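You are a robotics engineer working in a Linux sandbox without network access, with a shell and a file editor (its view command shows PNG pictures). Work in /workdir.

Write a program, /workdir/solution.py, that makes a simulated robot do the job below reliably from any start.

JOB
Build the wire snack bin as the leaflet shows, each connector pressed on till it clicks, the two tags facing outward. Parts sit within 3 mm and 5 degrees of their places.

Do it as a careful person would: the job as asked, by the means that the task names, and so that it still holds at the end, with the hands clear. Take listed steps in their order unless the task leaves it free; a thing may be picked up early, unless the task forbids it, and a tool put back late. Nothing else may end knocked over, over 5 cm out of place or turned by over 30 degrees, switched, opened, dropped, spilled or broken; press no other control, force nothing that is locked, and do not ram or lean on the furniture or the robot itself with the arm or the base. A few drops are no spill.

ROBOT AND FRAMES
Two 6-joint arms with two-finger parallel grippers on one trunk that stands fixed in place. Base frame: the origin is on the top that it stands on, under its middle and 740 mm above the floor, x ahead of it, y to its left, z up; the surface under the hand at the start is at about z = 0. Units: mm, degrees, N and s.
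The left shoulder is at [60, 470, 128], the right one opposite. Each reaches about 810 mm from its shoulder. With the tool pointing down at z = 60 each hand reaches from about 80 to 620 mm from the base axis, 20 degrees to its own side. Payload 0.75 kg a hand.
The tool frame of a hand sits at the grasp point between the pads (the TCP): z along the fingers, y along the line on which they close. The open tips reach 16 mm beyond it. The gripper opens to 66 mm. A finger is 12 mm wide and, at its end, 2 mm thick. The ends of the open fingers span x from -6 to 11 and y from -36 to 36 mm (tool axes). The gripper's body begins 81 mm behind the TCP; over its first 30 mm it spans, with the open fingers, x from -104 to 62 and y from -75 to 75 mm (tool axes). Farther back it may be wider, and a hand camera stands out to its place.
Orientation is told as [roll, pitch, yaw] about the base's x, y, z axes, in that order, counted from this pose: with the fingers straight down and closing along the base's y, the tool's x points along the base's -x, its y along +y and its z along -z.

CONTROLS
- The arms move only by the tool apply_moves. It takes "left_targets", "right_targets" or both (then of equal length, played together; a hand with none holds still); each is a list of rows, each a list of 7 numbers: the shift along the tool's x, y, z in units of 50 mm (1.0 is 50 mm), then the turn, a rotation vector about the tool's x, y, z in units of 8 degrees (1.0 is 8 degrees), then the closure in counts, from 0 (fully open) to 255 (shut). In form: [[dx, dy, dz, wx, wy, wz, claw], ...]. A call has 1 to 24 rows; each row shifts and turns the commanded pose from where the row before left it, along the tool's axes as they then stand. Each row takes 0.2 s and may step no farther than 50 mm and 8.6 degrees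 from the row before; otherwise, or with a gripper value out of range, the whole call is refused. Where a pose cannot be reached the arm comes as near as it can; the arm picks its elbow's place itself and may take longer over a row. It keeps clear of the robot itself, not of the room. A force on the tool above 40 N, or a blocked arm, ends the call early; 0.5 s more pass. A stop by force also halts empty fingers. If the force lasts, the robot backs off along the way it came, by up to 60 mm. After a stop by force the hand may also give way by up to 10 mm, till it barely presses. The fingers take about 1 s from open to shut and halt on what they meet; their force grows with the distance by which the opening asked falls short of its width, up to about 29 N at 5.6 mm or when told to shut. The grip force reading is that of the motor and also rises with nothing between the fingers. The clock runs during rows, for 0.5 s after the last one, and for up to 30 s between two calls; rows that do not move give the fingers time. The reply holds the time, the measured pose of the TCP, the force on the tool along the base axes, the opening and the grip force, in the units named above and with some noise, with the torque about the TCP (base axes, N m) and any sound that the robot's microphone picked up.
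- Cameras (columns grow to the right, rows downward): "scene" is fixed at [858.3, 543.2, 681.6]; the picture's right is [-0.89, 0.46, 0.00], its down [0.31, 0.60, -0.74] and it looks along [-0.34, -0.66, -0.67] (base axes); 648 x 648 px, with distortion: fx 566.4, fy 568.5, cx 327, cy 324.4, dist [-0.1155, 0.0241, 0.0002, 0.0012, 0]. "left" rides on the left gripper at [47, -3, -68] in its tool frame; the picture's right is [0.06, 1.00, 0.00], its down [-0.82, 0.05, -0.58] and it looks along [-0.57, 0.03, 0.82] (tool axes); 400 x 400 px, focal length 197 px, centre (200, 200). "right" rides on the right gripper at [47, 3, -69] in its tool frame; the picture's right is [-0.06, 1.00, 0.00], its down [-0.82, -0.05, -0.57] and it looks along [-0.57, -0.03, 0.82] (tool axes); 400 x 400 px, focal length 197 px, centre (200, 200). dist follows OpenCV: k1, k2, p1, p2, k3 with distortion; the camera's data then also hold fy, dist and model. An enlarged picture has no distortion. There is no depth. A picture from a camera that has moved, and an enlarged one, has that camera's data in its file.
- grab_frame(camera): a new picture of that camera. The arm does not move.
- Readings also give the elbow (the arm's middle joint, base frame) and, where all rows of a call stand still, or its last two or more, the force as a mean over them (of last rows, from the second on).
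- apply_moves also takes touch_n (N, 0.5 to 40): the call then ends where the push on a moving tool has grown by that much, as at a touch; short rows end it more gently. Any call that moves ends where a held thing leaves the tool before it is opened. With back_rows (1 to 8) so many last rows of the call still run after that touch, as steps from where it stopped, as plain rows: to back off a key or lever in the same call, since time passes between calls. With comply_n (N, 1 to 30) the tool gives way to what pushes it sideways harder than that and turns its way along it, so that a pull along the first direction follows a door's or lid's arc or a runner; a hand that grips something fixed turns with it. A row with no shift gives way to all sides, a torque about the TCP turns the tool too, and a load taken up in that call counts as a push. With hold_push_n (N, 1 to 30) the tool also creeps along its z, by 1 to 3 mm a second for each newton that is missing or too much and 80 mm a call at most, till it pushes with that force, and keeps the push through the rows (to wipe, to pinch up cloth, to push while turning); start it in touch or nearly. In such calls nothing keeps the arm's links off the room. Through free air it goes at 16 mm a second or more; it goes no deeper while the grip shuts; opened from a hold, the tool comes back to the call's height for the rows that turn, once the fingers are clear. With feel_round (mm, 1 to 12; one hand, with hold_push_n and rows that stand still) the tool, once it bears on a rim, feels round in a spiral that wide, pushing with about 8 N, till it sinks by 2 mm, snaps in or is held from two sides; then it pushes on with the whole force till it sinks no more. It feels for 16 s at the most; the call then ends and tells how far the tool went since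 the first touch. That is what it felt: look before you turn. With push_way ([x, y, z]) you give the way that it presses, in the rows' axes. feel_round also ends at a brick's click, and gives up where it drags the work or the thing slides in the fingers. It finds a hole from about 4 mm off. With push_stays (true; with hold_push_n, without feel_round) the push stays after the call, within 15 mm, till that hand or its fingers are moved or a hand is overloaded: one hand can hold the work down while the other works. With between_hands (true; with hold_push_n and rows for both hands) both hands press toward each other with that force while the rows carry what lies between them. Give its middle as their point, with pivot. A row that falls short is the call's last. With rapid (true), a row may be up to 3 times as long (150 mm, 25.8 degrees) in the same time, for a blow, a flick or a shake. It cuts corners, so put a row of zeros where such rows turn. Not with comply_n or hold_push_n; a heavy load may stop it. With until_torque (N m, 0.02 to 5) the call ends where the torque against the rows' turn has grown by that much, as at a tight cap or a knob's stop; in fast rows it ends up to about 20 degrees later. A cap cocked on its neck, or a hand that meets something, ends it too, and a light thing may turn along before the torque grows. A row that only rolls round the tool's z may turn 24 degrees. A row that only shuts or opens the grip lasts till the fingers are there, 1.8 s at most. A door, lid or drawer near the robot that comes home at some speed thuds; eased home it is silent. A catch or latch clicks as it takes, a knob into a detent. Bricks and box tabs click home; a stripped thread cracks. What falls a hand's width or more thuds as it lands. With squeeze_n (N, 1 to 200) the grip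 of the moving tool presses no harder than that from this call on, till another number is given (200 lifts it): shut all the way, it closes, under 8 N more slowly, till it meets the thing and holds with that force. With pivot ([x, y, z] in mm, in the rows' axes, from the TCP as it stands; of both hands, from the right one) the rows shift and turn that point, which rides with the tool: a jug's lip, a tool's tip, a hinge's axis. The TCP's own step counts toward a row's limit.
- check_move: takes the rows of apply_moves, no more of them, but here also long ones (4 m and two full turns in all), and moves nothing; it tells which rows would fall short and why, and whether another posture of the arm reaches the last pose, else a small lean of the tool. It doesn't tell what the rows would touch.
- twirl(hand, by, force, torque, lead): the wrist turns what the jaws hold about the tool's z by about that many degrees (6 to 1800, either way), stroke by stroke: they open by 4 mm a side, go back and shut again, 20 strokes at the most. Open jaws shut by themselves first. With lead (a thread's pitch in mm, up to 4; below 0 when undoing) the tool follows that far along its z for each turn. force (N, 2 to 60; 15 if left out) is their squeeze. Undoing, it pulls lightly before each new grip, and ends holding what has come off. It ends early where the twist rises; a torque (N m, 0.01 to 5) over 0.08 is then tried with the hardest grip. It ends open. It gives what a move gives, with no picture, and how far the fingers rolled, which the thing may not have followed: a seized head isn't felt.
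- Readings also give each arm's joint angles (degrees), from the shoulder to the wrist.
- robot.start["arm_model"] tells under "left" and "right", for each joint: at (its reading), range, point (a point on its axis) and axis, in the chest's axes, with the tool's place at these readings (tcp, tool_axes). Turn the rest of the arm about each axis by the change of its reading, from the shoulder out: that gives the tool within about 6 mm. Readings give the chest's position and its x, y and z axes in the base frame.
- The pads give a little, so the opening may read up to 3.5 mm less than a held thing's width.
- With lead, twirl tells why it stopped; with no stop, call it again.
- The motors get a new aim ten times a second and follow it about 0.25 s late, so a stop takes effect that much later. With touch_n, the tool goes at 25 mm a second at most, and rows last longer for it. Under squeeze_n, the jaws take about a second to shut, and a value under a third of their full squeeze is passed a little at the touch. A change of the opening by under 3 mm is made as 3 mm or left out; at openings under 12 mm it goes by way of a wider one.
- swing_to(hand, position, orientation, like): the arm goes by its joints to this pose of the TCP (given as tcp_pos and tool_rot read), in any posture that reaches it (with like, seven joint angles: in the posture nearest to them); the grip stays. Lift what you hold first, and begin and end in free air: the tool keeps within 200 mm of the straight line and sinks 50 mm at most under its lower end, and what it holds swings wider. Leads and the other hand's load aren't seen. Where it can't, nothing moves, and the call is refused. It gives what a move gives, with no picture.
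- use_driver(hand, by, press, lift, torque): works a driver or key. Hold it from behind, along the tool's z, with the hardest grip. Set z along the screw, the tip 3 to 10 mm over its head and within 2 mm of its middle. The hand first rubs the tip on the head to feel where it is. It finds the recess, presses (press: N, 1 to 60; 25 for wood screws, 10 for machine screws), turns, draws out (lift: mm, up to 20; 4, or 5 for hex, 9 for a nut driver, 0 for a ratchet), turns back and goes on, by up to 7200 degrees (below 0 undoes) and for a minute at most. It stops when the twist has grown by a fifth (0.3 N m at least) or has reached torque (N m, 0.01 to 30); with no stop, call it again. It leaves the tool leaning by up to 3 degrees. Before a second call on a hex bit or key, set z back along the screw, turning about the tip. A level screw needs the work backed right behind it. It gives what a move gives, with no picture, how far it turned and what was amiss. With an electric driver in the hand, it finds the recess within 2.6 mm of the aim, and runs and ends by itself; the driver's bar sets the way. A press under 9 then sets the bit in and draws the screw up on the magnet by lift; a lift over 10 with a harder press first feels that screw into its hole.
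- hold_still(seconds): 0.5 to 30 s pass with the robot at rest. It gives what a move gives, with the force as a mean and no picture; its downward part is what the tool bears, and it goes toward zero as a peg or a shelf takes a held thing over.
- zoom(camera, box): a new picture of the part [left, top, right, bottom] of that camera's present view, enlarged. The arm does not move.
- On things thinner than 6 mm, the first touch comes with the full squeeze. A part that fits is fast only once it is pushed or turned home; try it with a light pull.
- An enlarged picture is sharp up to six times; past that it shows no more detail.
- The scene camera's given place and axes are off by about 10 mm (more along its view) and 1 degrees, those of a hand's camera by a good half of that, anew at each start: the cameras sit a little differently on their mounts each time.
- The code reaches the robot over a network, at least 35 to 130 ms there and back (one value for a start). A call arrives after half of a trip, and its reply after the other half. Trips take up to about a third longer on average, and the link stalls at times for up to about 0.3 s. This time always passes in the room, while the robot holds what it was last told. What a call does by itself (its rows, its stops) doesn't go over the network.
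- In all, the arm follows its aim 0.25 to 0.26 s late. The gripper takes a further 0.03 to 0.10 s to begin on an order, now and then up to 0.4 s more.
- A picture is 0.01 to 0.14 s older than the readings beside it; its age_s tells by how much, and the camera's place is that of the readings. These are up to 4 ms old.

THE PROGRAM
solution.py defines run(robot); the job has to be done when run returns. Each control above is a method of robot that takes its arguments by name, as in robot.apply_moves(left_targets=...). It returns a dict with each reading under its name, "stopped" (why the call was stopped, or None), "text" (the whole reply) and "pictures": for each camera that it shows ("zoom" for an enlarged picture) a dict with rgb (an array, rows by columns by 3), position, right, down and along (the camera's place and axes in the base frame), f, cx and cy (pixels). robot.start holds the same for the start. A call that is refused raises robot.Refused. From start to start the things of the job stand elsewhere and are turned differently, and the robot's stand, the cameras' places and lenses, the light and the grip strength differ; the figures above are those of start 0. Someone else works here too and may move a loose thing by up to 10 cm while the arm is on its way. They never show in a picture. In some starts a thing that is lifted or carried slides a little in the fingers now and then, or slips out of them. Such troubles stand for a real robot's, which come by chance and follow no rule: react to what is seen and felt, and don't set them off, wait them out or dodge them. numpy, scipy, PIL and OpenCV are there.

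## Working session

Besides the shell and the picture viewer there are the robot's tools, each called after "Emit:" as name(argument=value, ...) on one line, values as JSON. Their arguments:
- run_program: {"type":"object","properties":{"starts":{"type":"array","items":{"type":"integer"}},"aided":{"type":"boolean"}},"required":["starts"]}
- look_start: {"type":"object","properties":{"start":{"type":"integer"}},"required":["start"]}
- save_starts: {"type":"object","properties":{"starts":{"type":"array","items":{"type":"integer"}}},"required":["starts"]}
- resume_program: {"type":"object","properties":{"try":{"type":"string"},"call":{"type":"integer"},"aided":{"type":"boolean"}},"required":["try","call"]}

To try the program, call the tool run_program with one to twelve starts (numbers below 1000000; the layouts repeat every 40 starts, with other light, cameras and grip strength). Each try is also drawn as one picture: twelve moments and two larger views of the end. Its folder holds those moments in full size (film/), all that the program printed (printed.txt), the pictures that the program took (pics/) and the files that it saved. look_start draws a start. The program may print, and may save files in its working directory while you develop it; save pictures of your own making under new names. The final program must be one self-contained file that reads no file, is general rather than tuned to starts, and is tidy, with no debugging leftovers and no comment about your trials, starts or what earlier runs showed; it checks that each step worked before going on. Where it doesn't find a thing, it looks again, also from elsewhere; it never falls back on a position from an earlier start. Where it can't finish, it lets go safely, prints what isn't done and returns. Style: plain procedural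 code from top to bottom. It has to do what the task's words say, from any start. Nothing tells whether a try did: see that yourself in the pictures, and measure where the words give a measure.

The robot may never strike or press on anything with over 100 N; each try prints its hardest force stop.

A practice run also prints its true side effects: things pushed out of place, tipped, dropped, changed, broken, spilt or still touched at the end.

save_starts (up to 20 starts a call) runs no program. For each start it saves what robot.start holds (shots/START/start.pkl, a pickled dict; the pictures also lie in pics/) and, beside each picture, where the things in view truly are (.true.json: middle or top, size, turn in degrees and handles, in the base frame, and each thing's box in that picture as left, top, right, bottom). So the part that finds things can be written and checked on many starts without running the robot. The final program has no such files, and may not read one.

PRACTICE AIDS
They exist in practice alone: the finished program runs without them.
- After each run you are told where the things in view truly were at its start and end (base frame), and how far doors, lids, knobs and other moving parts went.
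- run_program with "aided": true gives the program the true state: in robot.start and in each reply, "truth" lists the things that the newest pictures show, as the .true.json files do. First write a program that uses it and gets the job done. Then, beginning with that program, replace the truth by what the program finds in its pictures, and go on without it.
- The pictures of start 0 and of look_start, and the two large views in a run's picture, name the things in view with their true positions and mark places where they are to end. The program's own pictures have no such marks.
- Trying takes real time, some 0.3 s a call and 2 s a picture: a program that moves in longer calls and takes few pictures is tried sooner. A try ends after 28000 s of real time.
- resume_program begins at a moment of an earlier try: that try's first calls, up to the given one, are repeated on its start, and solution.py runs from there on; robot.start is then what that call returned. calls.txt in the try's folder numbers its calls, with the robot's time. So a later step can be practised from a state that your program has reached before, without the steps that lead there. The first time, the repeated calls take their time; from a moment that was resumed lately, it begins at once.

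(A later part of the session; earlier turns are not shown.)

View /workdir/tmp/a.png

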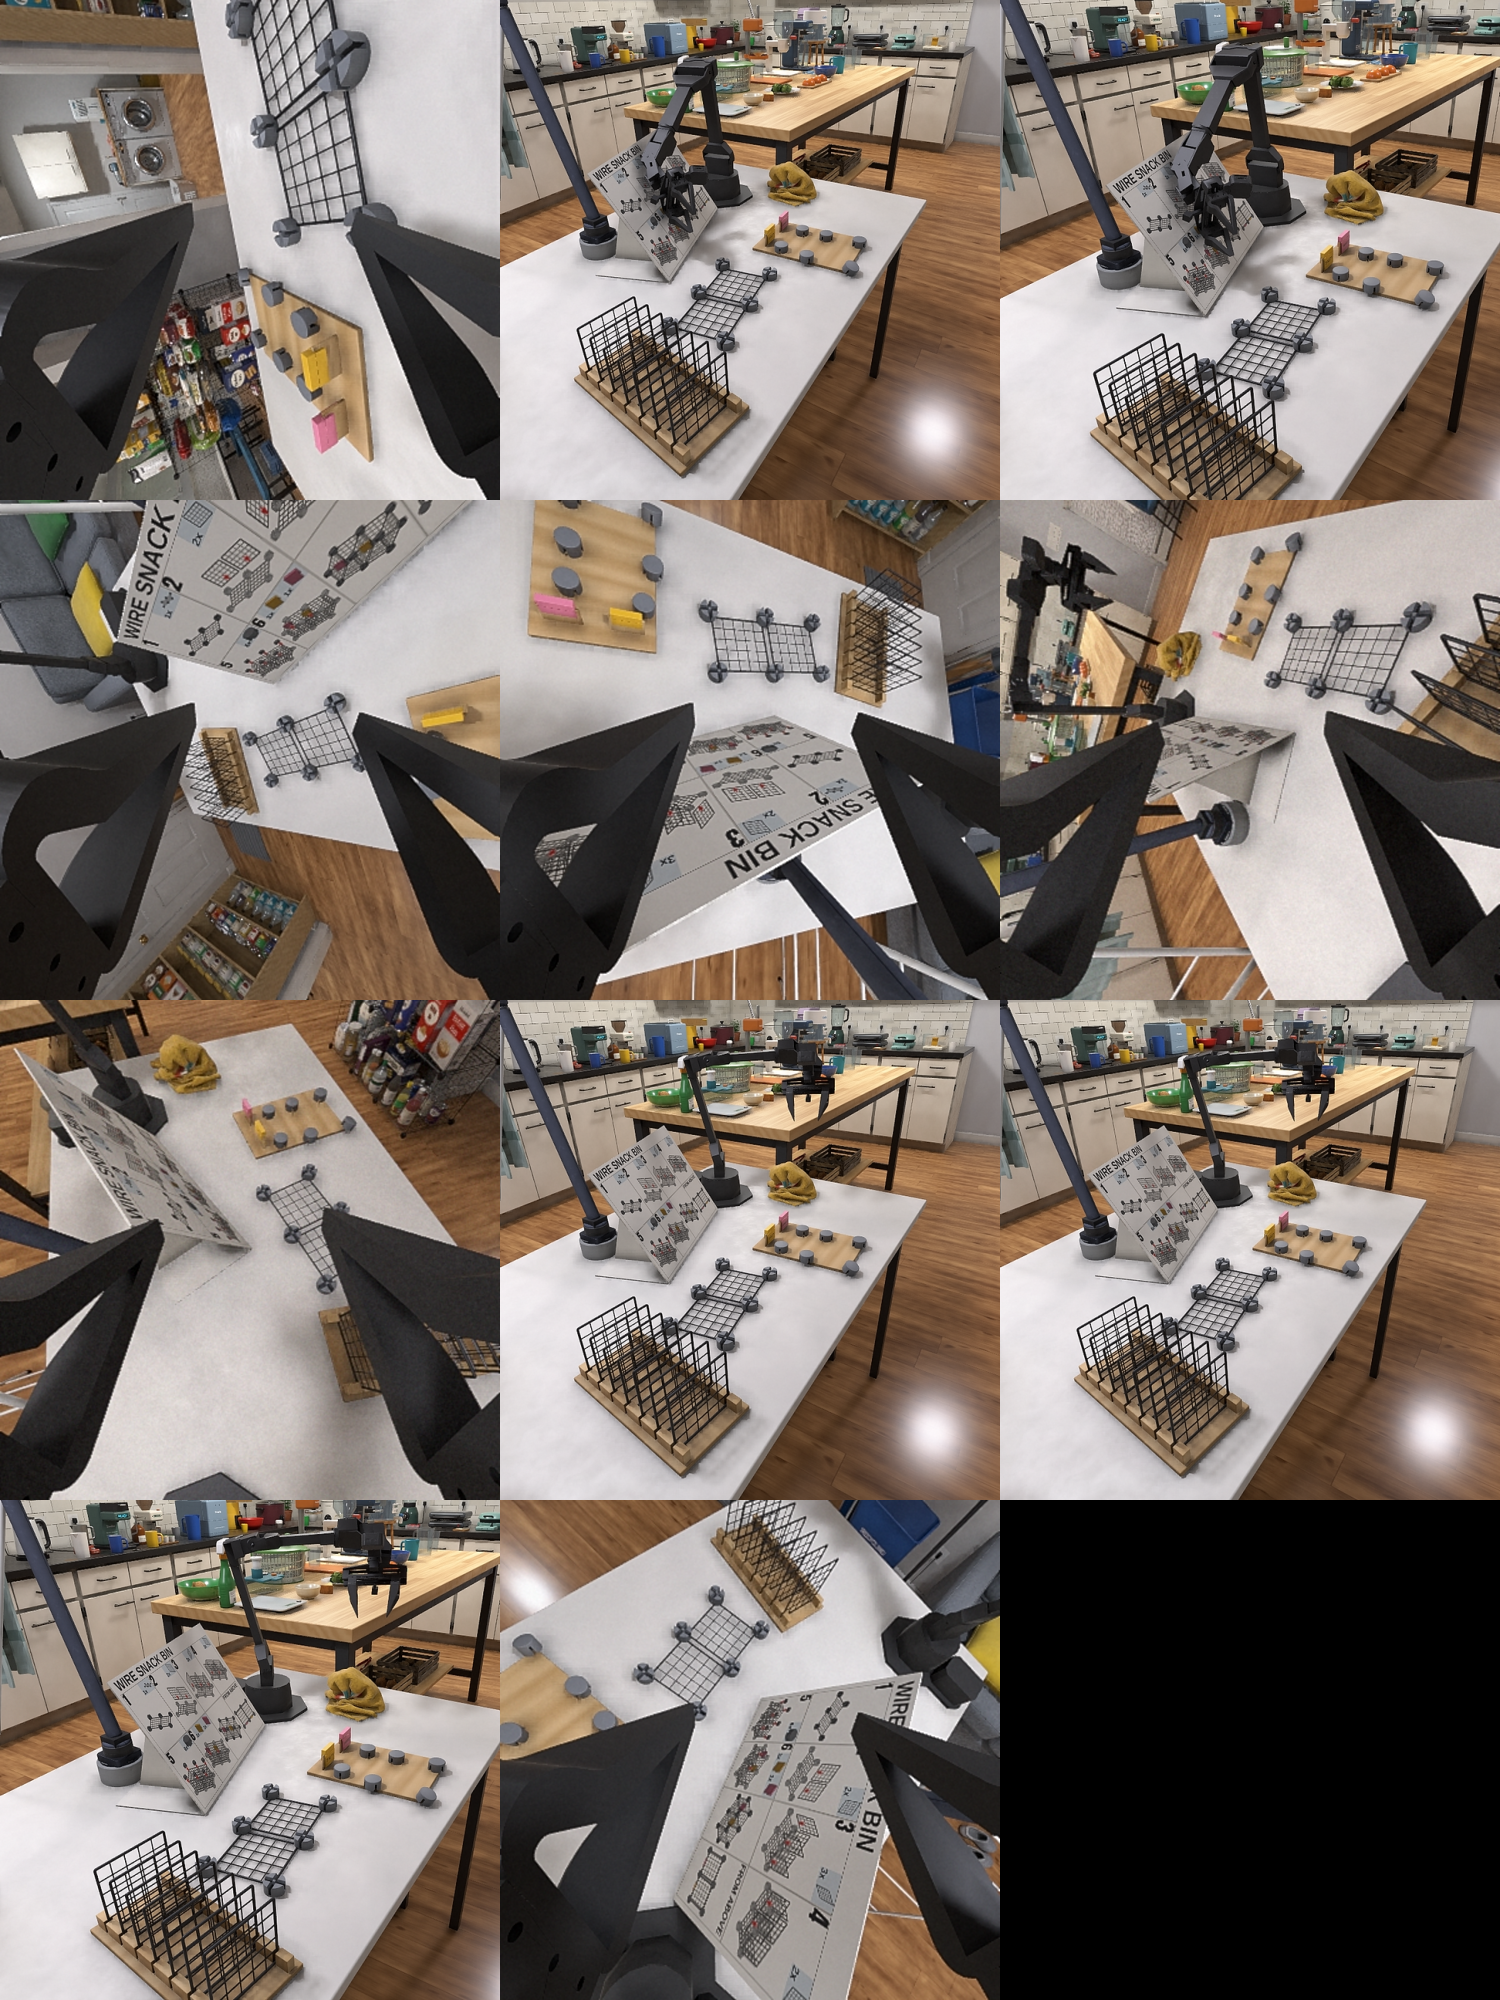

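```bash
cd /workdir && ls && wc -l src/*.py && cat src/g_survey.py
```

```text
build.sh
exp
final.py
pics
runs
shots
solution.py
src
src_019
src_024
src_025
src_025b
src_026
src_027
src_028
src_029
src_030
src_031
start0
tmp
   219 src/a_geom.py
   180 src/b_parts.py
   174 src/c_arm.py
   357 src/d_see.py
   110 src/e_path.py
   296 src/f_find.py
   126 src/g_survey.py
   268 src/h_plan.py
   390 src/i_act.py
   224 src/j_main.py
  2344 total

# ------------------------------------------------------------------ taking stock and calibrating


def add_thing(room, kind, T=np.eye(4), base=None):
    room.things.append(new_thing(kind, T, base=base))
    return room.things[-1]


def level_scene(room, view, things):
    """Corrects the scene camera's height and tilt by things that stand on the table."""
    if view.camera == "scene":
        view.doubt = np.array([60, 60, 80, 5, 5, 5])
        fit(room, [view], things, [RESTING] * len(things), (5, 3, 1.5))
        room.scene_pose = view.pose


def survey(room):
    """Clears the view and finds the floor, the rack of grids, the leaflet and the board."""
    for arm in room.arms.values():
        resync(room, arm)
        place = np.r_[arm.tool[:2, 3], 340]
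        raised = joints_for(arm.side, tool_pose(place, bearing(place - SHOULDER[arm.side]), 35), arm.q)
        follow(room, arm, [np.r_[raised[:5], arm.q[5]]] if np.isfinite(raised).all() else [], keep=0)
        park(room, arm)
    room.floor = add_thing(room, "floor")
    view = find_big(room, room.floor, np.arange(0, 180, 2), WORK_MIDDLE, WORK_HALF, 0.75, doubt=(30, 30, 30, 2, 2, 8))
    room.floor.pose = pose(about(2, bearing(room.floor.pose[:3, 0])),
                           spot_at(view, project(view, room.floor.pose[:3, 3])[0], 0))
    level_scene(room, view, [room.floor])
    room.rack = add_thing(room, "rack")
    for slot in RACK_SLOTS:
        add_thing(room, "grid", slot, room.rack)
    view = find_big(room, room.rack, np.arange(-90, 90, 2), WORK_MIDDLE, WORK_HALF, 0.62)
    level_scene(room, view, [room.floor, room.rack])
    find_big(room, add_thing(room, "leaflet"), np.arange(-45, 45), np.array([280, 30, 100]), (160, 400), 0.5,
             doubt=(15, 15, 2, 0.3, 2, 5))
    find_big(room, add_thing(room, "board"), np.arange(0, 360, 2), WORK_MIDDLE, WORK_HALF, 0.2)


def solve_calibration(room, sightings, first_floor):
    """Finds the joints' offsets, the cameras' mounts and the floor's place that explain all sightings of it."""
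    feet = np.c_[FEET, np.zeros(len(FEET))]
    doubt = np.array([20, 20, 1.5] + [1.5, 1.5, 1.5, 3, 3, 3, 5, 5, 5, 0.5, 0.5, 0.5] * 2)

    def unpack(x):
        return (shift(x[0], x[1]) @ first_floor @ spin(2, x[2]),
                {side: (own[:6], room.arms[side].told_mount @ nudge(own[6:] * TO_RADIANS))
                 for side, own in zip(SIDES, x[3:].reshape(2, 12))})

    def errors(x):
        floor, arms = unpack(x)
        listed = [0.8 * x / doubt]
        for side, reading, seen in sightings:
            expected = carry(inverse(forward(side, reading + arms[side][0]) @ arms[side][1]) @ floor, feet)
            listed.append(((unit(expected) - unit(carry(seen, feet))) * length(expected)[:, None]).ravel())
        return np.concatenate(listed)

    solution = least_squares(errors, room.calibration, loss="soft_l1", f_scale=1.5, x_scale=doubt, ftol=1e-5)
    room.calibration = solution.x
    floor, arms = unpack(solution.x)
    for side, arm in room.arms.items():
        arm.q = arm.q - arm.offset + arms[side][0]
        arm.offset, arm.mount = arms[side]
        arm.tool = forward(side, arm.q)
    change = floor @ inverse(room.floor.pose)
    room.scene_pose = change @ room.scene_pose
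    for thing in room.things:
        thing.pose = change @ thing.pose
    return np.sqrt((solution.fun[len(doubt):].reshape(len(sightings), -1) ** 2).mean(axis=1))


def calibrate(room):
    """Each hand's camera looks at the floor from postures as unlike each other as may be."""
    sightings, floor, first_floor = [], room.floor, room.floor.pose
    for arm in room.arms.values():
        options = viewpoints(room, arm, floor.pose[:3, 3], 200, 430, 3000)
        visited, seen_before = [], len(sightings)
        while len(sightings) < seen_before + 9:
            if len(visited) == min(15, len(options)):
                raise Setback(f"the {arm.side} hand's camera does not find the floor")
            novelty = cdist(options * [2, 1.5, 1.5, 1, 1, 0.6], np.array(visited or [arm.q]) * [2, 1.5, 1.5, 1, 1, 0.6])
            visited.append(options[np.argmax(novelty.min(axis=1)) if visited else np.argmin(novelty)])
            travel(room, arm, visited[-1], FULL_OPENING)
            known = floor.pose
            view = look(room, arm.side, known[:3, 3], 190)
            share = search(room, view, floor, bearing(known[:3, 0]) + np.arange(-8, 9, 2), known[:3, 3], (55, 55),
                           heights=(-16, -8, 0, 8, 16), doubt=(30, 30, 30, 5, 5, 8))
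            seen, floor.pose = inverse(view.taken_at) @ floor.pose, known
            log('cal share', share)
            if share > 0.84:
                sightings.append((arm.side, arm.q - arm.offset, seen))
                misfit = solve_calibration(room, sightings, first_floor)
                log("calibration", arm.side, misfit * 10, brief(floor.pose))
                if misfit.max() > 1.3:
                    solve_calibration(room, sightings[:-1], first_floor)
                    raise Setback("the floor has moved")
        park(room, arm)
    log("calibrated", room.calibration)


def find_parts(room):
    """Looks for the parts that are not known: where one was lost, round the board, then all over."""
    middles = room.lost_at + [things_of(room, "board")[0].pose[:3, 3]] + [WORK_MIDDLE + y * EY for y in (0, -380, 380)]
    areas = [(outlooks(room, middle, 225), middle) for middle in middles]
    for _, (outlook, middle) in itertools.product(range(3), areas):
        view = next(outlook, None) if any(missing(room, kind) for kind in PARTS) else None
        if view is not None:
            if missing(room, "grid"):
                find_grid(room, view)
            if missing(room, "connector"):
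                find_connectors(room, view, middle, 225)
            for word in WORDS:
                find_tag(room, view, word)
    room.lost_at = []


def new_room(robot):
    """All that the program knows. `margin` is the distance kept on the way; `unrest` grows with each setback."""
    start = robot.start
    room = SimpleNamespace(robot=robot, arms={side: new_arm(start, side) for side in SIDES}, lenses=start["pictures"],
                           scene_pose=camera_pose(start["pictures"]["scene"]), white={}, calibration=np.zeros(27),
                           things=[], lost_at=[], failed=[], seats=SEATS, grasps={}, floor=None, rack=None, clicks=0,
                           prepared=False, floor_placed=False, margin=45.0, unrest=0.0, chance=np.random.default_rng(0))
    take_in(room, start)
    return room
```

```bash
cd /workdir && cat src/b_parts.py && cat src/f_find.py
```

```text
# ------------------------------------------------------------------ the things on the table
# A shape has solids (to keep clear of), wires (dark lines: two ends and a radius), marks (points on
# wires and edges that pictures are matched to) and balls (its bulk while it is carried).

AT, ALONG, FACE_A, FACE_B, RADIUS, OUTLINE = slice(0, 3), slice(3, 6), slice(6, 9), slice(9, 12), 12, 13
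BOARD_TOP = 9.0
FEET = [(x, y) for x in (-125.0, 0.0, 125.0) for y in (-62.5, 62.5)]
SQUARE_TURNS = np.array([spin(1, a) @ spin(2, b) for a in (0, 90, 180, 270) for b in (0, 180)])


def solid(centre, half, is_round=False, opaque=True, R=np.eye(3)):
    return SimpleNamespace(pose=pose(R, centre), half=np.array(half, float), is_round=is_round, opaque=opaque)


def moved_wires(T, wires):
    return np.hstack([carry(T, wires[:, :3]), carry(T, wires[:, 3:6]), wires[:, 6:]])


def moved_marks(T, marks):
    turned = (marks[:, 3:12].reshape(-1, 3) @ T[:3, :3].T).reshape(-1, 9)
    return np.hstack([carry(T, marks[:, AT]), turned, marks[:, 12:]])


def wire_marks(wires):
    shares = [(cell + part) / 5 for cell in range(5) for part in (0.27, 0.5, 0.73)]
    return [[*(w[:3] + share * (w[3:6] - w[:3])), *unit(w[3:6] - w[:3]), *[0] * 6, w[6], 0]
            for w in wires for share in shares]


def box_marks(box, spacing, outline=False):
    marks = []
    for axis, a, b in itertools.product(range(3), (-1, 1), (-1, 1)):
        along, first, second = np.roll(np.eye(3), -axis, axis=0)
        count = math.ceil(2 * box.half[axis] / spacing)
        for share in (np.arange(count) + 0.5) * 2 / count - 1:
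            point = box.pose[:3, 3] + box.half * (share * along + a * first + b * second)
            marks.append([*point, *along, *(a * first), *(b * second), 0, outline])
    return marks


def connector_marks():
    marks = []
    for angle in np.arange(0, 360, 7.5):
        out, around, _ = about(2, angle).T
        marks.append([*(17.7 * out + 9.7 * EZ), *around, *EZ, *out, 0, 0])
        if 20 < angle % 90 < 70:
            marks.append([*(18 * out - 10 * EZ), *around, *-EZ, *out, 0, 0])
        marks += [[*(18 * out + z * EZ), *EZ, *about(2, angle - 3.75)[:, 0], *about(2, angle + 3.75)[:, 0], 0, 1]
                  for z in (-7, -3.5, 0, 3.5, 7)]
        if angle % 90 == 0:
            marks += [[*(17.85 * out + y * around + z * EZ), *EZ, *out, *out, 0, 0]
                      for y in (-2.3, 2.3) for z in (-4, -2, 0, 2, 3.5)]
            marks += [[*(18 * out + y * around + 5 * EZ), *around, *out, *out, 0, 0] for y in (-0.8, 0.8)]
            marks += [[*(r * out + y * around - 10 * EZ), *out, *-EZ, *-EZ, 0, 0] for y in (-4.3, 4.3) for r in (7, 10, 13, 16)]
    return marks


def shape(solids, wires=np.zeros((0, 7)), marks=(), balls=(), alike=(np.eye(4),)):
    """`alike` lists the turns that leave the shape as it is."""
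    return SimpleNamespace(solids=solids, wires=wires, marks=np.array(wire_marks(wires) + list(marks), float),
                           balls=np.array(balls, float), alike=np.array(alike))


def make_shapes():
    lines = np.linspace(-56, 56, 6)
    grid = np.array([[*ends, 2 if abs(at) > 50 else 1] for at in lines
                     for ends in ((at, 0, -56, at, 0, 56), (-56, 0, at, 56, 0, at))], float)
    fine = np.linspace(-56, 56, 21)
    grid_balls = [(x, 0, z, 2) for i, x in enumerate(fine) for k, z in enumerate(fine)
                  if i % 20 == 0 or k % 20 == 0 or i % 4 == k % 4 == 0]
    floor = np.vstack([moved_wires(pose(about(0, 90), (x, 0, 2)), grid) for x in (-62.5, 62.5)])
    leaning = pose(about(1, -30.5), (0, 0, 1))
    panels = np.array([(0, y, low, 0, y, low + 130, 0.4) for y in np.linspace(-202, 202, 5) for low in (7, 137)]
                      + [(0, y, z, 0, y + 202, z, 0.4) for y in (-202, 0) for z in (7, 137, 267)], float)
    board = solid((0, 0, BOARD_TOP / 2), (128, 88.5, BOARD_TOP / 2))
    fins = [solid((-98, y, 27.5), (2, 26.5, 18.5)) for y in (-45, 45)]
    rack = solid((0, 0, BOARD_TOP / 2), (139.5, 75, BOARD_TOP / 2))
    tag = [solid((0, 0, 15.5), (22, 5.5, 5.5)), solid((0, -4, -5.5), (22, 1.5, 15.5)), solid((0, 4, 2), (22, 1.5, 8))]
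    tag_balls = [(x, y, z, 1.5) for x in np.linspace(-20.5, 20.5, 7)
                 for y, low in ((-4, -19.5), (4, -4.5)) for z in np.linspace(low, 19.5, 6)]
    rim = [(*about(2, angle)[:2, 0] * 15, z, 3) for angle in range(0, 360, 20) for z in (-7, 0, 7)]
    return {
        "grid": shape([solid(ORIGIN, (58, 2, 58), opaque=False)], grid, balls=grid_balls, alike=SQUARE_TURNS),
        "floor": shape([solid((0, 0, 2), (121, 58, 2), opaque=False)]
                       + [solid((x, y, 10), (18, 18, 10), is_round=True) for x, y in FEET], floor,
                       balls=[(x, y, 19, 18) for x in np.linspace(-125, 125, 11) for y in (-62.5, -21, 21, 62.5)]),
        "connector": shape([solid(ORIGIN, (18, 18, 10), is_round=True)], marks=connector_marks(),
                           balls=rim + [(0, 0, 0, 10)], alike=spin(2, (0, 90, 180, 270))),
        "tag": shape(tag, marks=[mark for box in tag for mark in box_marks(box, 4, True)], balls=tag_balls),
        "rack": shape([rack] + [solid((0, y, 19), (135, 7, 10)) for y in (-56, 56)], marks=box_marks(rack, 25, True)),
        "board": shape([board] + fins, marks=box_marks(board, 16, True) + [mark for fin in fins for mark in box_marks(fin, 9)
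                                                             if mark[2] > BOARD_TOP + 1]),
        "leaflet": shape([solid(carry(leaning, (-25, 0, 148)), (25, 211, 150), R=leaning[:3, :3]),
                          solid((-135, 0, 55), (60, 211, 55))], moved_wires(leaning, panels)),
    }


SHAPES = make_shapes()
LETTERING = solid((0, -5.5, -5.5), (18, 0.2, 4))
RACK_SLOTS = np.array([pose(about(2, 90), (37.0 * place, 0, 67)) for place in range(-3, 4)])
HOOKS = np.array([pose(about(2, way), (-98, y, 36)) for y in (-45, 45) for way in (-90, 90)])  # tags on the board's fins
PARTS = ("grid", "connector", "tag")


def new_seat(stage, kind, place, word=None):
    return SimpleNamespace(stage=stage, kind=kind, place=place, word=word)


# The seats by the leaflet's steps. Their places are in the floor's frame, the front toward -y.
WORDS = ("sweet", "salty")
SEATS = ([new_seat(2, "grid", shift(x, 62.5, 63)) for x in (-62.5, 62.5)]
         + [new_seat(3, "grid", shift(x, 0, 63) @ spin(2, 90)) for x in (0, -125, 125)]
         + [new_seat(4, "grid", shift(x, -62.5, 63)) for x in (-62.5, 62.5)]
         + [new_seat(5, "connector", shift(x, y, 116)) for x, y in FEET]
         + [new_seat(6, "tag", shift(x, -62.5, 111), word) for x, word in zip((-62.5, 62.5), WORDS)])


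def new_thing(kind, T, word=None, base=None):
    """`base` is the thing that it is fitted to and moves with, `word` is what a tag says."""
    return SimpleNamespace(kind=kind, shape=SHAPES[kind], pose=T, word=word, base=base, seat=None, clicked=False, presses=0)


def things_of(room, kind):
    return [thing for thing in room.things if thing.kind == kind]


def missing(room, kind):
    return len(things_of(room, kind)) < sum(seat.kind == kind for seat in SEATS)


def part_on(room, seat):
    return next((thing for thing in room.things if thing.seat is seat), None)


def holder_of(room, thing):
    return next((arm for arm in room.arms.values() if arm.held is thing), None)


def move_thing(room, thing, T):
    change = T @ inverse(thing.pose)
    for part in room.things:
        if part.base is thing:
            part.pose = change @ part.pose
    thing.pose = T


def others(room, *things):
    return [thing for thing in room.things if all(thing is not left_out for left_out in things)]


def forget(room, thing):
    """Notes that a part has to be looked for."""
    log("FORGET", thing.kind, brief(thing.pose))
    room.things = others(room, thing)
    room.lost_at.append(thing.pose[:3, 3] * [1, 1, 0])


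def solids_of(things, opaque_only=False):
    """The robot's post and the things' solids as arrays: poses, half sizes, roundness."""
    listed = [(thing.pose @ s.pose, s.half, s.is_round) for thing in things for s in thing.shape.solids
              if s.opaque or not opaque_only]
    return [np.array(column) for column in zip((shift(z=900), (30, 30, 900), True), *listed)]


def gaps(solids, balls, plenty=60.0, table=True):
    """The gap between each ball and the nearest solid or the table."""
    flat = balls.reshape(-1, 4)
    gap = np.minimum(flat[:, 2] - flat[:, 3], plenty) if table else np.full(len(flat), float(plenty))
    reach = cdist(solids[0][:, :3, 3], flat[:, :3]) - flat[:, 3]
    for T, half, is_round, away in zip(*solids, reach):
        near = np.flatnonzero(away < np.linalg.norm(half) + gap)
        if len(near):
            local = np.abs((flat[near, :3] - T[:3, 3]) @ T[:3, :3])
            if is_round:
                local[:, 0], local[:, 1] = length(local[:, :2]), 0
            beyond = local - half
            distance = length(np.maximum(beyond, 0)) + np.minimum(beyond.max(axis=1), 0)
            gap[near] = np.minimum(gap[near], distance - flat[near, 3])
    return gap.reshape(balls.shape[:-1])

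# ------------------------------------------------------------------ finding the things

BIG = ("floor", "rack", "board", "leaflet")
UP_ON_BIN = 95.0  # a small part above this height hangs or lies on the grids
TAG_STANCES = ([shift(z=z) @ spin(0, side) for z in (5.5, 14.5) for side in (-90, 90)] + [shift(z=30), shift(z=36)]
               + [shift(z=12) @ spin(0, -90 + lean) for lean in (-16, 16)]
               + [shift(z=22) @ spin(1, side) for side in (-90, 90, 180)])
CONNECTOR_STANCES = np.array([shift(z=10), shift(z=19)]
                             + [shift(z=16.5) @ spin(2, a) @ spin(0, 22) for a in range(0, 360, 45)]
                             + [shift(z=19) @ spin(2, a) @ spin(0, 90) for a in range(0, 180, 15)])
CELLS = np.array([shift(22.4 * x, 0, 22.4 * z) for x in (0, -1, 1) for z in (0, -1, 1)])


def outlooks(room, middle, half):
    """Views of a part of the table: first from the scene camera, then from the hands."""
    yield look(room, "scene", middle, half)
    for arm in sorted(room.arms.values(), key=lambda arm: length(middle - SHOULDER[arm.side])):
        options = viewpoints(room, arm, middle, min(half + 100, 350), min(half + 220, 500))
        for q in options[:2] if arm.held is None else ():
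            park(room, other_arm(room, arm))
            travel(room, arm, q, FULL_OPENING)
            yield look(room, arm.side, middle, half)


def search(room, view, thing, turns, middle, half, heights=(0,), doubt=RESTING):
    """Tries a big thing at its likeliest places in a view and leaves it at the best; gives how well it fits."""
    marks = marks_of(room, thing)
    if len(marks) > 300:
        marks = marks[(marks[:, RADIUS] != 1) & ((marks[:, RADIUS] == 0) | (marks[:, 2] > 70) | (marks[:, 2] < 3))]
    stances = [shift(z=z) @ spin(2, turned) for turned in turns for z in heights]
    tried = []
    taken = solids_of([other for other in others(room, thing) if other.base is None and other.kind in BIG])
    for rank, T in enumerate(sweep(view, marks[::1 + len(marks) // 200], stances, middle, half, 2.5, 5)):
        move_thing(room, thing, T)
        shown, share = fit(room, [view], [thing], [doubt], (5, 3, 1.5))[0]
        has_room = gaps(taken, np.r_[T[:2, 3], 10, 0], table=False) > 8
        tried.append((has_room * shown * share ** 2 * (1 - 0.04 * rank), share * min(shown / 40, 1), thing.pose))
    log("search", thing.kind, view.camera, [(round(n), s, brief(T)[[0, 1, 2, 5]]) for n, s, T in tried[:3]])
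    _, share, T = max(tried, key=lambda each: each[0])
    move_thing(room, thing, T)
    return share


def find_big(room, thing, turns, middle, half, enough, **how):
    for view in outlooks(room, middle, max(half) + 60):
        if search(room, view, thing, turns, middle, half, **how) > enough:
            return view
    raise Setback(f"the {thing.kind} is not to be seen")


def first_free(room, thing, shifts):
    """The thing's pose after the first of the shifts that leaves it sunk neither into the table nor into a board."""
    poses = pose(p=shifts) @ thing.pose
    supports = solids_of(things_of(room, "board") + things_of(room, "rack") + [room.floor])
    supports = [column[supports[0][:, 2, 3] < BOARD_TOP + 4] for column in supports]
    return poses[np.argmax(gaps(supports, moved_balls(poses, thing.shape.balls)).min(axis=1) > -0.7)]


def lower_onto(room, thing, eye):
    """One picture leaves the distance open: a thing that is not up on the bin goes along the line of sight till it
    rests on something."""
    sight = thing.pose[:3, 3] - eye
    if thing.pose[2, 3] < UP_ON_BIN:
        thing.pose = first_free(room, thing, np.outer(np.arange(2, 45, 0.5) - thing.pose[2, 3], sight / sight[2]))


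def fit_connector(room, views, connector, doubt):
    """Fits first its rims, then which end has the slots and how they are turned. The end that faces the last
    camera looks the same if it slants the other way, so that is tried too, and so is standing level."""
    first, eye, tried = connector.pose, views[-1].pose[:3, 3], []
    end = min(carry(first, [10 * EZ, -10 * EZ]), key=lambda point: length(point - eye))
    mirrored = pose(turn(math.pi * unit(end - eye)), end) @ pose(p=-end) @ first
    for connector.pose in (first, mirrored, pose(p=end - 10 * EZ)):
        for view in views:
            view.pose = view.taken_at
        lower_onto(room, connector, eye)
        align(room, views[:-1], connector)
        fit(room, views, [connector], [(*doubt, 0.1)], (6, 3, 1.5))
        for T in connector.pose @ spin(0, (0, 180)):
            connector.pose = best_pose(room, views, connector, T @ spin(2, np.arange(-45, 45, 2.0)))
            shown, share = fit(room, views, [connector], [(*doubt, 3)], (1.5, 1))[0]
            tried.append((shown * (share - 0.7) + 3 * connector.pose[2, 2], shown, share, connector.pose))
    log("   flips", [t[:3] for t in tried])
    _, shown, share, connector.pose = max(tried, key=lambda each: each[0])
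    return shown, share


def find_connectors(room, view, middle, half):
    """Adds the loose connectors that a view shows and that are not known yet: round grey things, once the picture
    is rid of wires and slots."""
    width = int(6 * project(view, middle)[1]) | 1
    kernel = cv2.getStructuringElement(cv2.MORPH_ELLIPSE, (width, width))
    rgb = cv2.morphologyEx(view.rgb, cv2.MORPH_CLOSE, kernel)
    plain = SimpleNamespace(**{**vars(view), "logs": np.log(rgb + 12), "maps": {}})
    shade = (rgb / view.white).mean(axis=2)
    grey = (shade > 0.1) & (shade < 0.95) & (np.ptp(rgb / view.white, axis=2) < 0.3 * shade)
    marks = SHAPES["connector"].marks
    rims = marks[(marks[:, FACE_A] != marks[:, FACE_B]).any(axis=1)]
    for T in sweep(plain, rims, CONNECTOR_STANCES, middle, (half, half), 1.6, 30, cv2.erode(grey.astype(np.uint8), kernel, iterations=3)):
        known = solids_of(others(room, *things_of(room, "board"), *things_of(room, "rack"), *things_of(room, "tag")))
        if missing(room, "connector") and gaps(known, np.r_[T[:2, 3], 10, 0], table=False) > 8:
            connector = new_thing("connector", T)
            rim = fit(room, [plain], [connector], [(5, 5, 3, 5, 5, 0.1)], (5, 3, 1.5))[0][1]
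            if rim > 0.35:
                connector.pose = T
                shown, share = fit_connector(room, [view], connector, (5, 5, 3, 5, 5))
                lower_onto(room, connector, view.pose[:3, 3])
                log("connector?", rim, shown, share, brief(connector.pose))
                if shown > 30 and share > 0.68:
                    room.things.append(connector)


def open_table(view, things):
    """Where the view shows the table with neither the robot nor one of these things in the way."""
    pixels = np.stack(np.meshgrid(*[np.linspace(0, view.size - 1, 80)] * 2), axis=-1)
    far = free_sight(view.pose[:3, 3], rays_through(view, pixels).reshape(-1, 3), solids_of(things, opaque_only=True), view.robot)
    free = np.isinf(far).reshape(80, 80) & (np.abs(spot_at(view, pixels, 0) - WORK_MIDDLE)[..., :2] < WORK_HALF + 70).all(axis=-1)
    return cv2.resize(free.astype(np.float32), view.gray.shape) > 0.99


def stray_wires(room, view, scale, grid):
    """The view's maps of dark lines, without the wires of other things."""
    maps = line_maps(view, True, scale).astype(np.float32) * open_table(view, [])
    known = np.vstack([moved_wires(thing.pose, thing.shape.wires) for thing in others(room, grid)])
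    ways = map_cells(view, (known[:, :3] + known[:, 3:6]) / 2, unit(known[:, 3:6] - known[:, :3]))[0]
    for way, lines in enumerate(maps):
        alike = wire_picture(view, known[(ways - way + 3) % TURNS < 7])
        lines *= cv2.dilate(alike, np.ones((int(5 * scale) | 1,) * 2, np.uint8)) == 0
    return maps


def grid_guesses(room, view, grid, pixel):
    """The likeliest ways in which a fallen grid lies or leans whose middle the view shows near that pixel."""
    marks, guesses = grid.shape.marks[1::3], []
    R = np.vstack([Rotation.from_quat(room.chance.normal(size=(7000, 4))).as_matrix(),
                   about(2, np.arange(0, 90, 2)) @ about(0, 90)])
    poses = pose(R, spot_at(view, pixel, 8 + 56 * (np.abs(R[:, 2, 0]) + np.abs(R[:, 2, 2]))))
    scale = project(view, spot_at(view, pixel, 40))[1]
    maps = np.pad(stray_wires(room, view, scale, grid), ((0, 0), (150, 150), (150, 150)))
    ways, rows, columns = map_cells(view, carry(poses, marks[:, AT]), marks[:, ALONG] @ np.swapaxes(R, 1, 2))
    cells = np.ravel_multi_index((ways, rows + 150, columns + 150), maps.shape)
    slides = np.round(scale * np.stack(every(*[np.arange(-35, 36, 2.5)] * 2), axis=1)).astype(int)
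    scores = np.array([maps.take(cells + right + down * maps.shape[2]).sum(axis=1) for right, down in slides])
    poses[:, :3, 3] = spot_at(view, pixel + slides[scores.argmax(axis=0)], poses[:, 2, 3])
    scores = scores.max(axis=0) * np.minimum(np.abs(R[:, :, 1] @ rays_through(view, pixel)), 0.5)  # edge on, any dark line fits
    for _ in range(6):
        guesses.append(poses[np.argmax(scores)])
        scores[np.min([apart(T, poses)[1] for T in guesses[-1] @ grid.shape.alike], axis=0) < 12] = -np.inf
    return guesses


def place_grid(room, views, grid, guesses):
    """Fits a fallen grid from each of the guesses; the views after the first tell how far away it is."""
    tried, eye = [], views[0].pose[:3, 3]
    for grid.pose in guesses:
        for view in views:
            view.pose = view.taken_at
        for _ in range(2):
            fit(room, views[:1], [grid], [(12, 12, 12, 6, 6, 6)], (4, 2))
            grid.pose = best_pose(room, views[:1], grid, grid.pose @ CELLS)
        if len(views) > 1:
            sight = np.outer(np.arange(-60, 61, 2), unit(grid.pose[:3, 3] - eye))
            slides = sight[:, None] + np.outer((-5, -2.5, 0, 2.5, 5), unit(np.cross(sight[0], grid.pose[:3, 3] - views[1].pose[:3, 3])))
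            grid.pose = best_pose(room, views[1:], grid, pose(p=slides.reshape(-1, 3)) @ grid.pose)
            align(room, views, grid)
        shown, share = fit(room, views, [grid], [LOOSE], (4, 2, 1.2))[0]
        sunk = max(-moved_balls(grid.pose, grid.shape.balls)[:, 2].min() - 10, 0)
        tried.append((shown * (share - 0.6) - sunk, shown, share, grid.pose))
    log("grid?", [(*t[:3], brief(t[3])) for t in sorted(tried, key=lambda t: -t[0])[:3]])
    _, shown, share, grid.pose = max(tried, key=lambda each: each[0])
    return shown > 60 and share > 0.75


def find_grid(room, view):
    """Adds a grid that has slipped into the rack or onto a seat, or one that lies where the view shows unknown wires."""
    grid = new_thing("grid", np.eye(4))
    match_views(room, [view], room.floor)
    places = [(slot, room.rack, None) for slot in room.rack.pose @ RACK_SLOTS]
    places += [(room.floor.pose @ seat.place, room.floor, seat) for seat in room.seats if seat.kind == "grid"]
    for grid.pose, base, seat in places:
        if min(apart(grid.pose, each.pose)[0] for each in things_of(room, "grid")) > 20:
            shown, share = fit(room, [view], [grid], [IN_RACK], (3, 1.5))[0]
            if shown > 25 and share > 0.8:
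                grid.base, grid.seat = base, seat
                return room.things.append(grid)
    scale = project(view, spot_at(view, view.centre, 0))[1]
    stray = stray_wires(room, view, scale, grid).max(axis=0) > 0.15
    wiry = cv2.GaussianBlur(stray * np.where(open_table(view, room.things), 1.0, 0.4), (0, 0), 25 * scale)
    for _ in range(3):
        _, most, _, pixel = cv2.minMaxLoc(wiry)
        cv2.circle(wiry, pixel, int(60 * scale), 0, -1)
        log("wiry", most, spot_at(view, np.array(pixel), 30))
        if most > 0.05:
            spot = spot_at(view, np.array(pixel), 30)
            close = look(room, view.camera, spot, 140)
            if place_grid(room, [close], grid, grid_guesses(room, close, grid, project(close, spot)[0])):
                return room.things.append(grid)


def body_and_ink(view, word, scale):
    """Where a picture shows the tag, and how much like lettering it looks there."""
    if (word, "ink") not in view.maps:
        coloured, kernel = (tint(view, word) > 0.5).astype(np.uint8), np.ones((int(3.5 * scale) | 1,) * 2, np.uint8)
        body = cv2.morphologyEx(coloured, cv2.MORPH_CLOSE, kernel, iterations=3)
        shade = view.logs.mean(axis=2)
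        strokes = cv2.morphologyEx(shade, cv2.MORPH_CLOSE, kernel) - cv2.morphologyEx(shade, cv2.MORPH_OPEN, kernel)
        ink = cv2.blur(np.clip((strokes - 0.06) / 0.1, 0, 1) * cv2.erode(body, kernel), kernel.shape)
        view.maps[word, "ink"] = body, ink
    return view.maps[word, "ink"]


def tag_scores(room, views, tag, poses):
    """How well the tag's outline and lettering, at each of the poses, agree with the views."""
    boxes = tag.shape.solids + [LETTERING]
    solids = [(poses[:, None] @ np.array([box.pose for box in boxes])).reshape(-1, 4, 4),
              np.tile([box.half for box in boxes], (len(poses), 1)), np.zeros(4 * len(poses), bool)]
    total = np.zeros(len(poses))
    for view in views:
        middle, scale = project(view, np.median(poses[:, :3, 3], axis=0))
        pixels = middle + scale * np.stack(np.meshgrid(*[np.linspace(-39, 39, 32)] * 2), axis=-1)
        body, ink = body_and_ink(view, tag.word, scale)
        body, ink = sample(body, pixels).ravel() > 0, sample(ink, pixels).ravel()
        eye, rays = view.pose[:3, 3], rays_through(view, pixels.reshape(-1, 2))
        free = np.where(body, np.inf, free_sight(eye, rays, solids_of(others(room, tag), opaque_only=True), view.robot))
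        own = depths(solids, eye, rays).reshape(len(poses), 4, -1)
        hit = own[:, :3].min(axis=1) < free
        letters = hit & body & (own[:, 3] < own[:, :3].min(axis=1))
        total += ((hit & body).sum(1) + 1 + letters @ (2 * ink - 0.8)) / ((hit | body).sum(1) + 1)
    return total / len(views)


def slid_along(room, views, tag, T):
    """Where along the wire the views show a tag that hangs near T."""
    poses = T @ pose(p=np.outer(np.arange(-16, 17), EX))
    return poses[np.argmax(tag_scores(room, views, tag, poses))]


def patches(view, word, height):
    """Pixels in the middle of the patches that have the tag's colour and about its size, largest first."""
    _, _, stats, _ = cv2.connectedComponentsWithStats((tint(view, word) > 0.5).astype(np.uint8))
    middles = stats[1:, :2] + stats[1:, 2:4] / 2
    spots = spot_at(view, middles, height)
    areas = stats[1:, 4] / project(view, spots)[1] ** 2
    fitting = (areas > 200) & (areas < 3200) & (np.abs(spots - WORK_MIDDLE)[:, :2] < WORK_HALF + 40).all(axis=1)
    return middles[fitting][np.argsort(-areas[fitting])]


def match_views(room, views, thing):
    """Brings the views into line with each other on a big thing, if they show it well."""
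    known = thing.pose
    shown, share = locate(room, views, thing, (6, 6, 6, 0.5, 0.5, 1.5))
    log("  match", thing.kind, shown, share, thing.pose[:3, 3] - known[:3, 3])
    if shown > 25 and share > 0.45:
        for view in views:
            view.taken_at = view.pose
    else:
        move_thing(room, thing, known)


def place_tag(room, views, tag, pixel):
    """Works out how the tag hangs, stands or lies whose middle the first view shows at that pixel."""
    board = things_of(room, "board")[0]
    hooks = HOOKS[length(carry(board.pose, HOOKS[:, :3, 3]) - spot_at(views[0], pixel, 40)) < 30]
    if len(hooks):
        match_views(room, views, board)
    poses = (spin(2, np.arange(0, 360, 12.0))[:, None] @ np.array(TAG_STANCES)).reshape(-1, 4, 4)
    poses[:, :3, 3] = spot_at(views[0], pixel, poses[:, 2, 3])
    starts, scores = [(board.pose @ hook, IN_RACK) for hook in hooks], tag_scores(room, views, tag, poses)
    for T in [room.floor.pose @ seat.place for seat in room.seats if seat.word == tag.word]:
        if length(T[:3, 3] - spot_at(views[0], pixel, T[2, 3])) < 30:
            starts.append((slid_along(room, views, tag, T), LOOSE))
    for _ in range(7):
        starts.append((poses[np.argmax(scores)], LOOSE))
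        scores[apart(starts[-1][0], poses)[1] < 30] = -1
    tried = []
    for tag.pose, doubt in starts:
        for view in views:
            view.pose = view.taken_at
        fit(room, views, [tag], [doubt], (6, 3, 1.5) if doubt is LOOSE else (3, 1.5))
        if len(views) == 1 and doubt is LOOSE:
            lower_onto(room, tag, views[0].pose[:3, 3])
        tried.append((tag_scores(room, views, tag, tag.pose[None])[0] + 0.05 * (doubt is IN_RACK), tag.pose))
    log("tag?", tag.word, [(s, brief(T)) for s, T in sorted(tried, key=lambda pair: -pair[0])[:3]])
    score, tag.pose = max(tried, key=lambda pair: pair[0])
    return score


def find_tag(room, view, word):
    """Adds the tag, if it is not known and the view shows it."""
    for pixel in patches(view, word, 20)[:3] if all(thing.word != word for thing in room.things) else ():
        spot, tag = spot_at(view, pixel, 20), new_thing("tag", np.eye(4), word)
        close = look(room, view.camera, spot, 60)
        if place_tag(room, [close], tag, project(close, spot)[0]) > 0.66:
            room.things.append(tag)
            return
```

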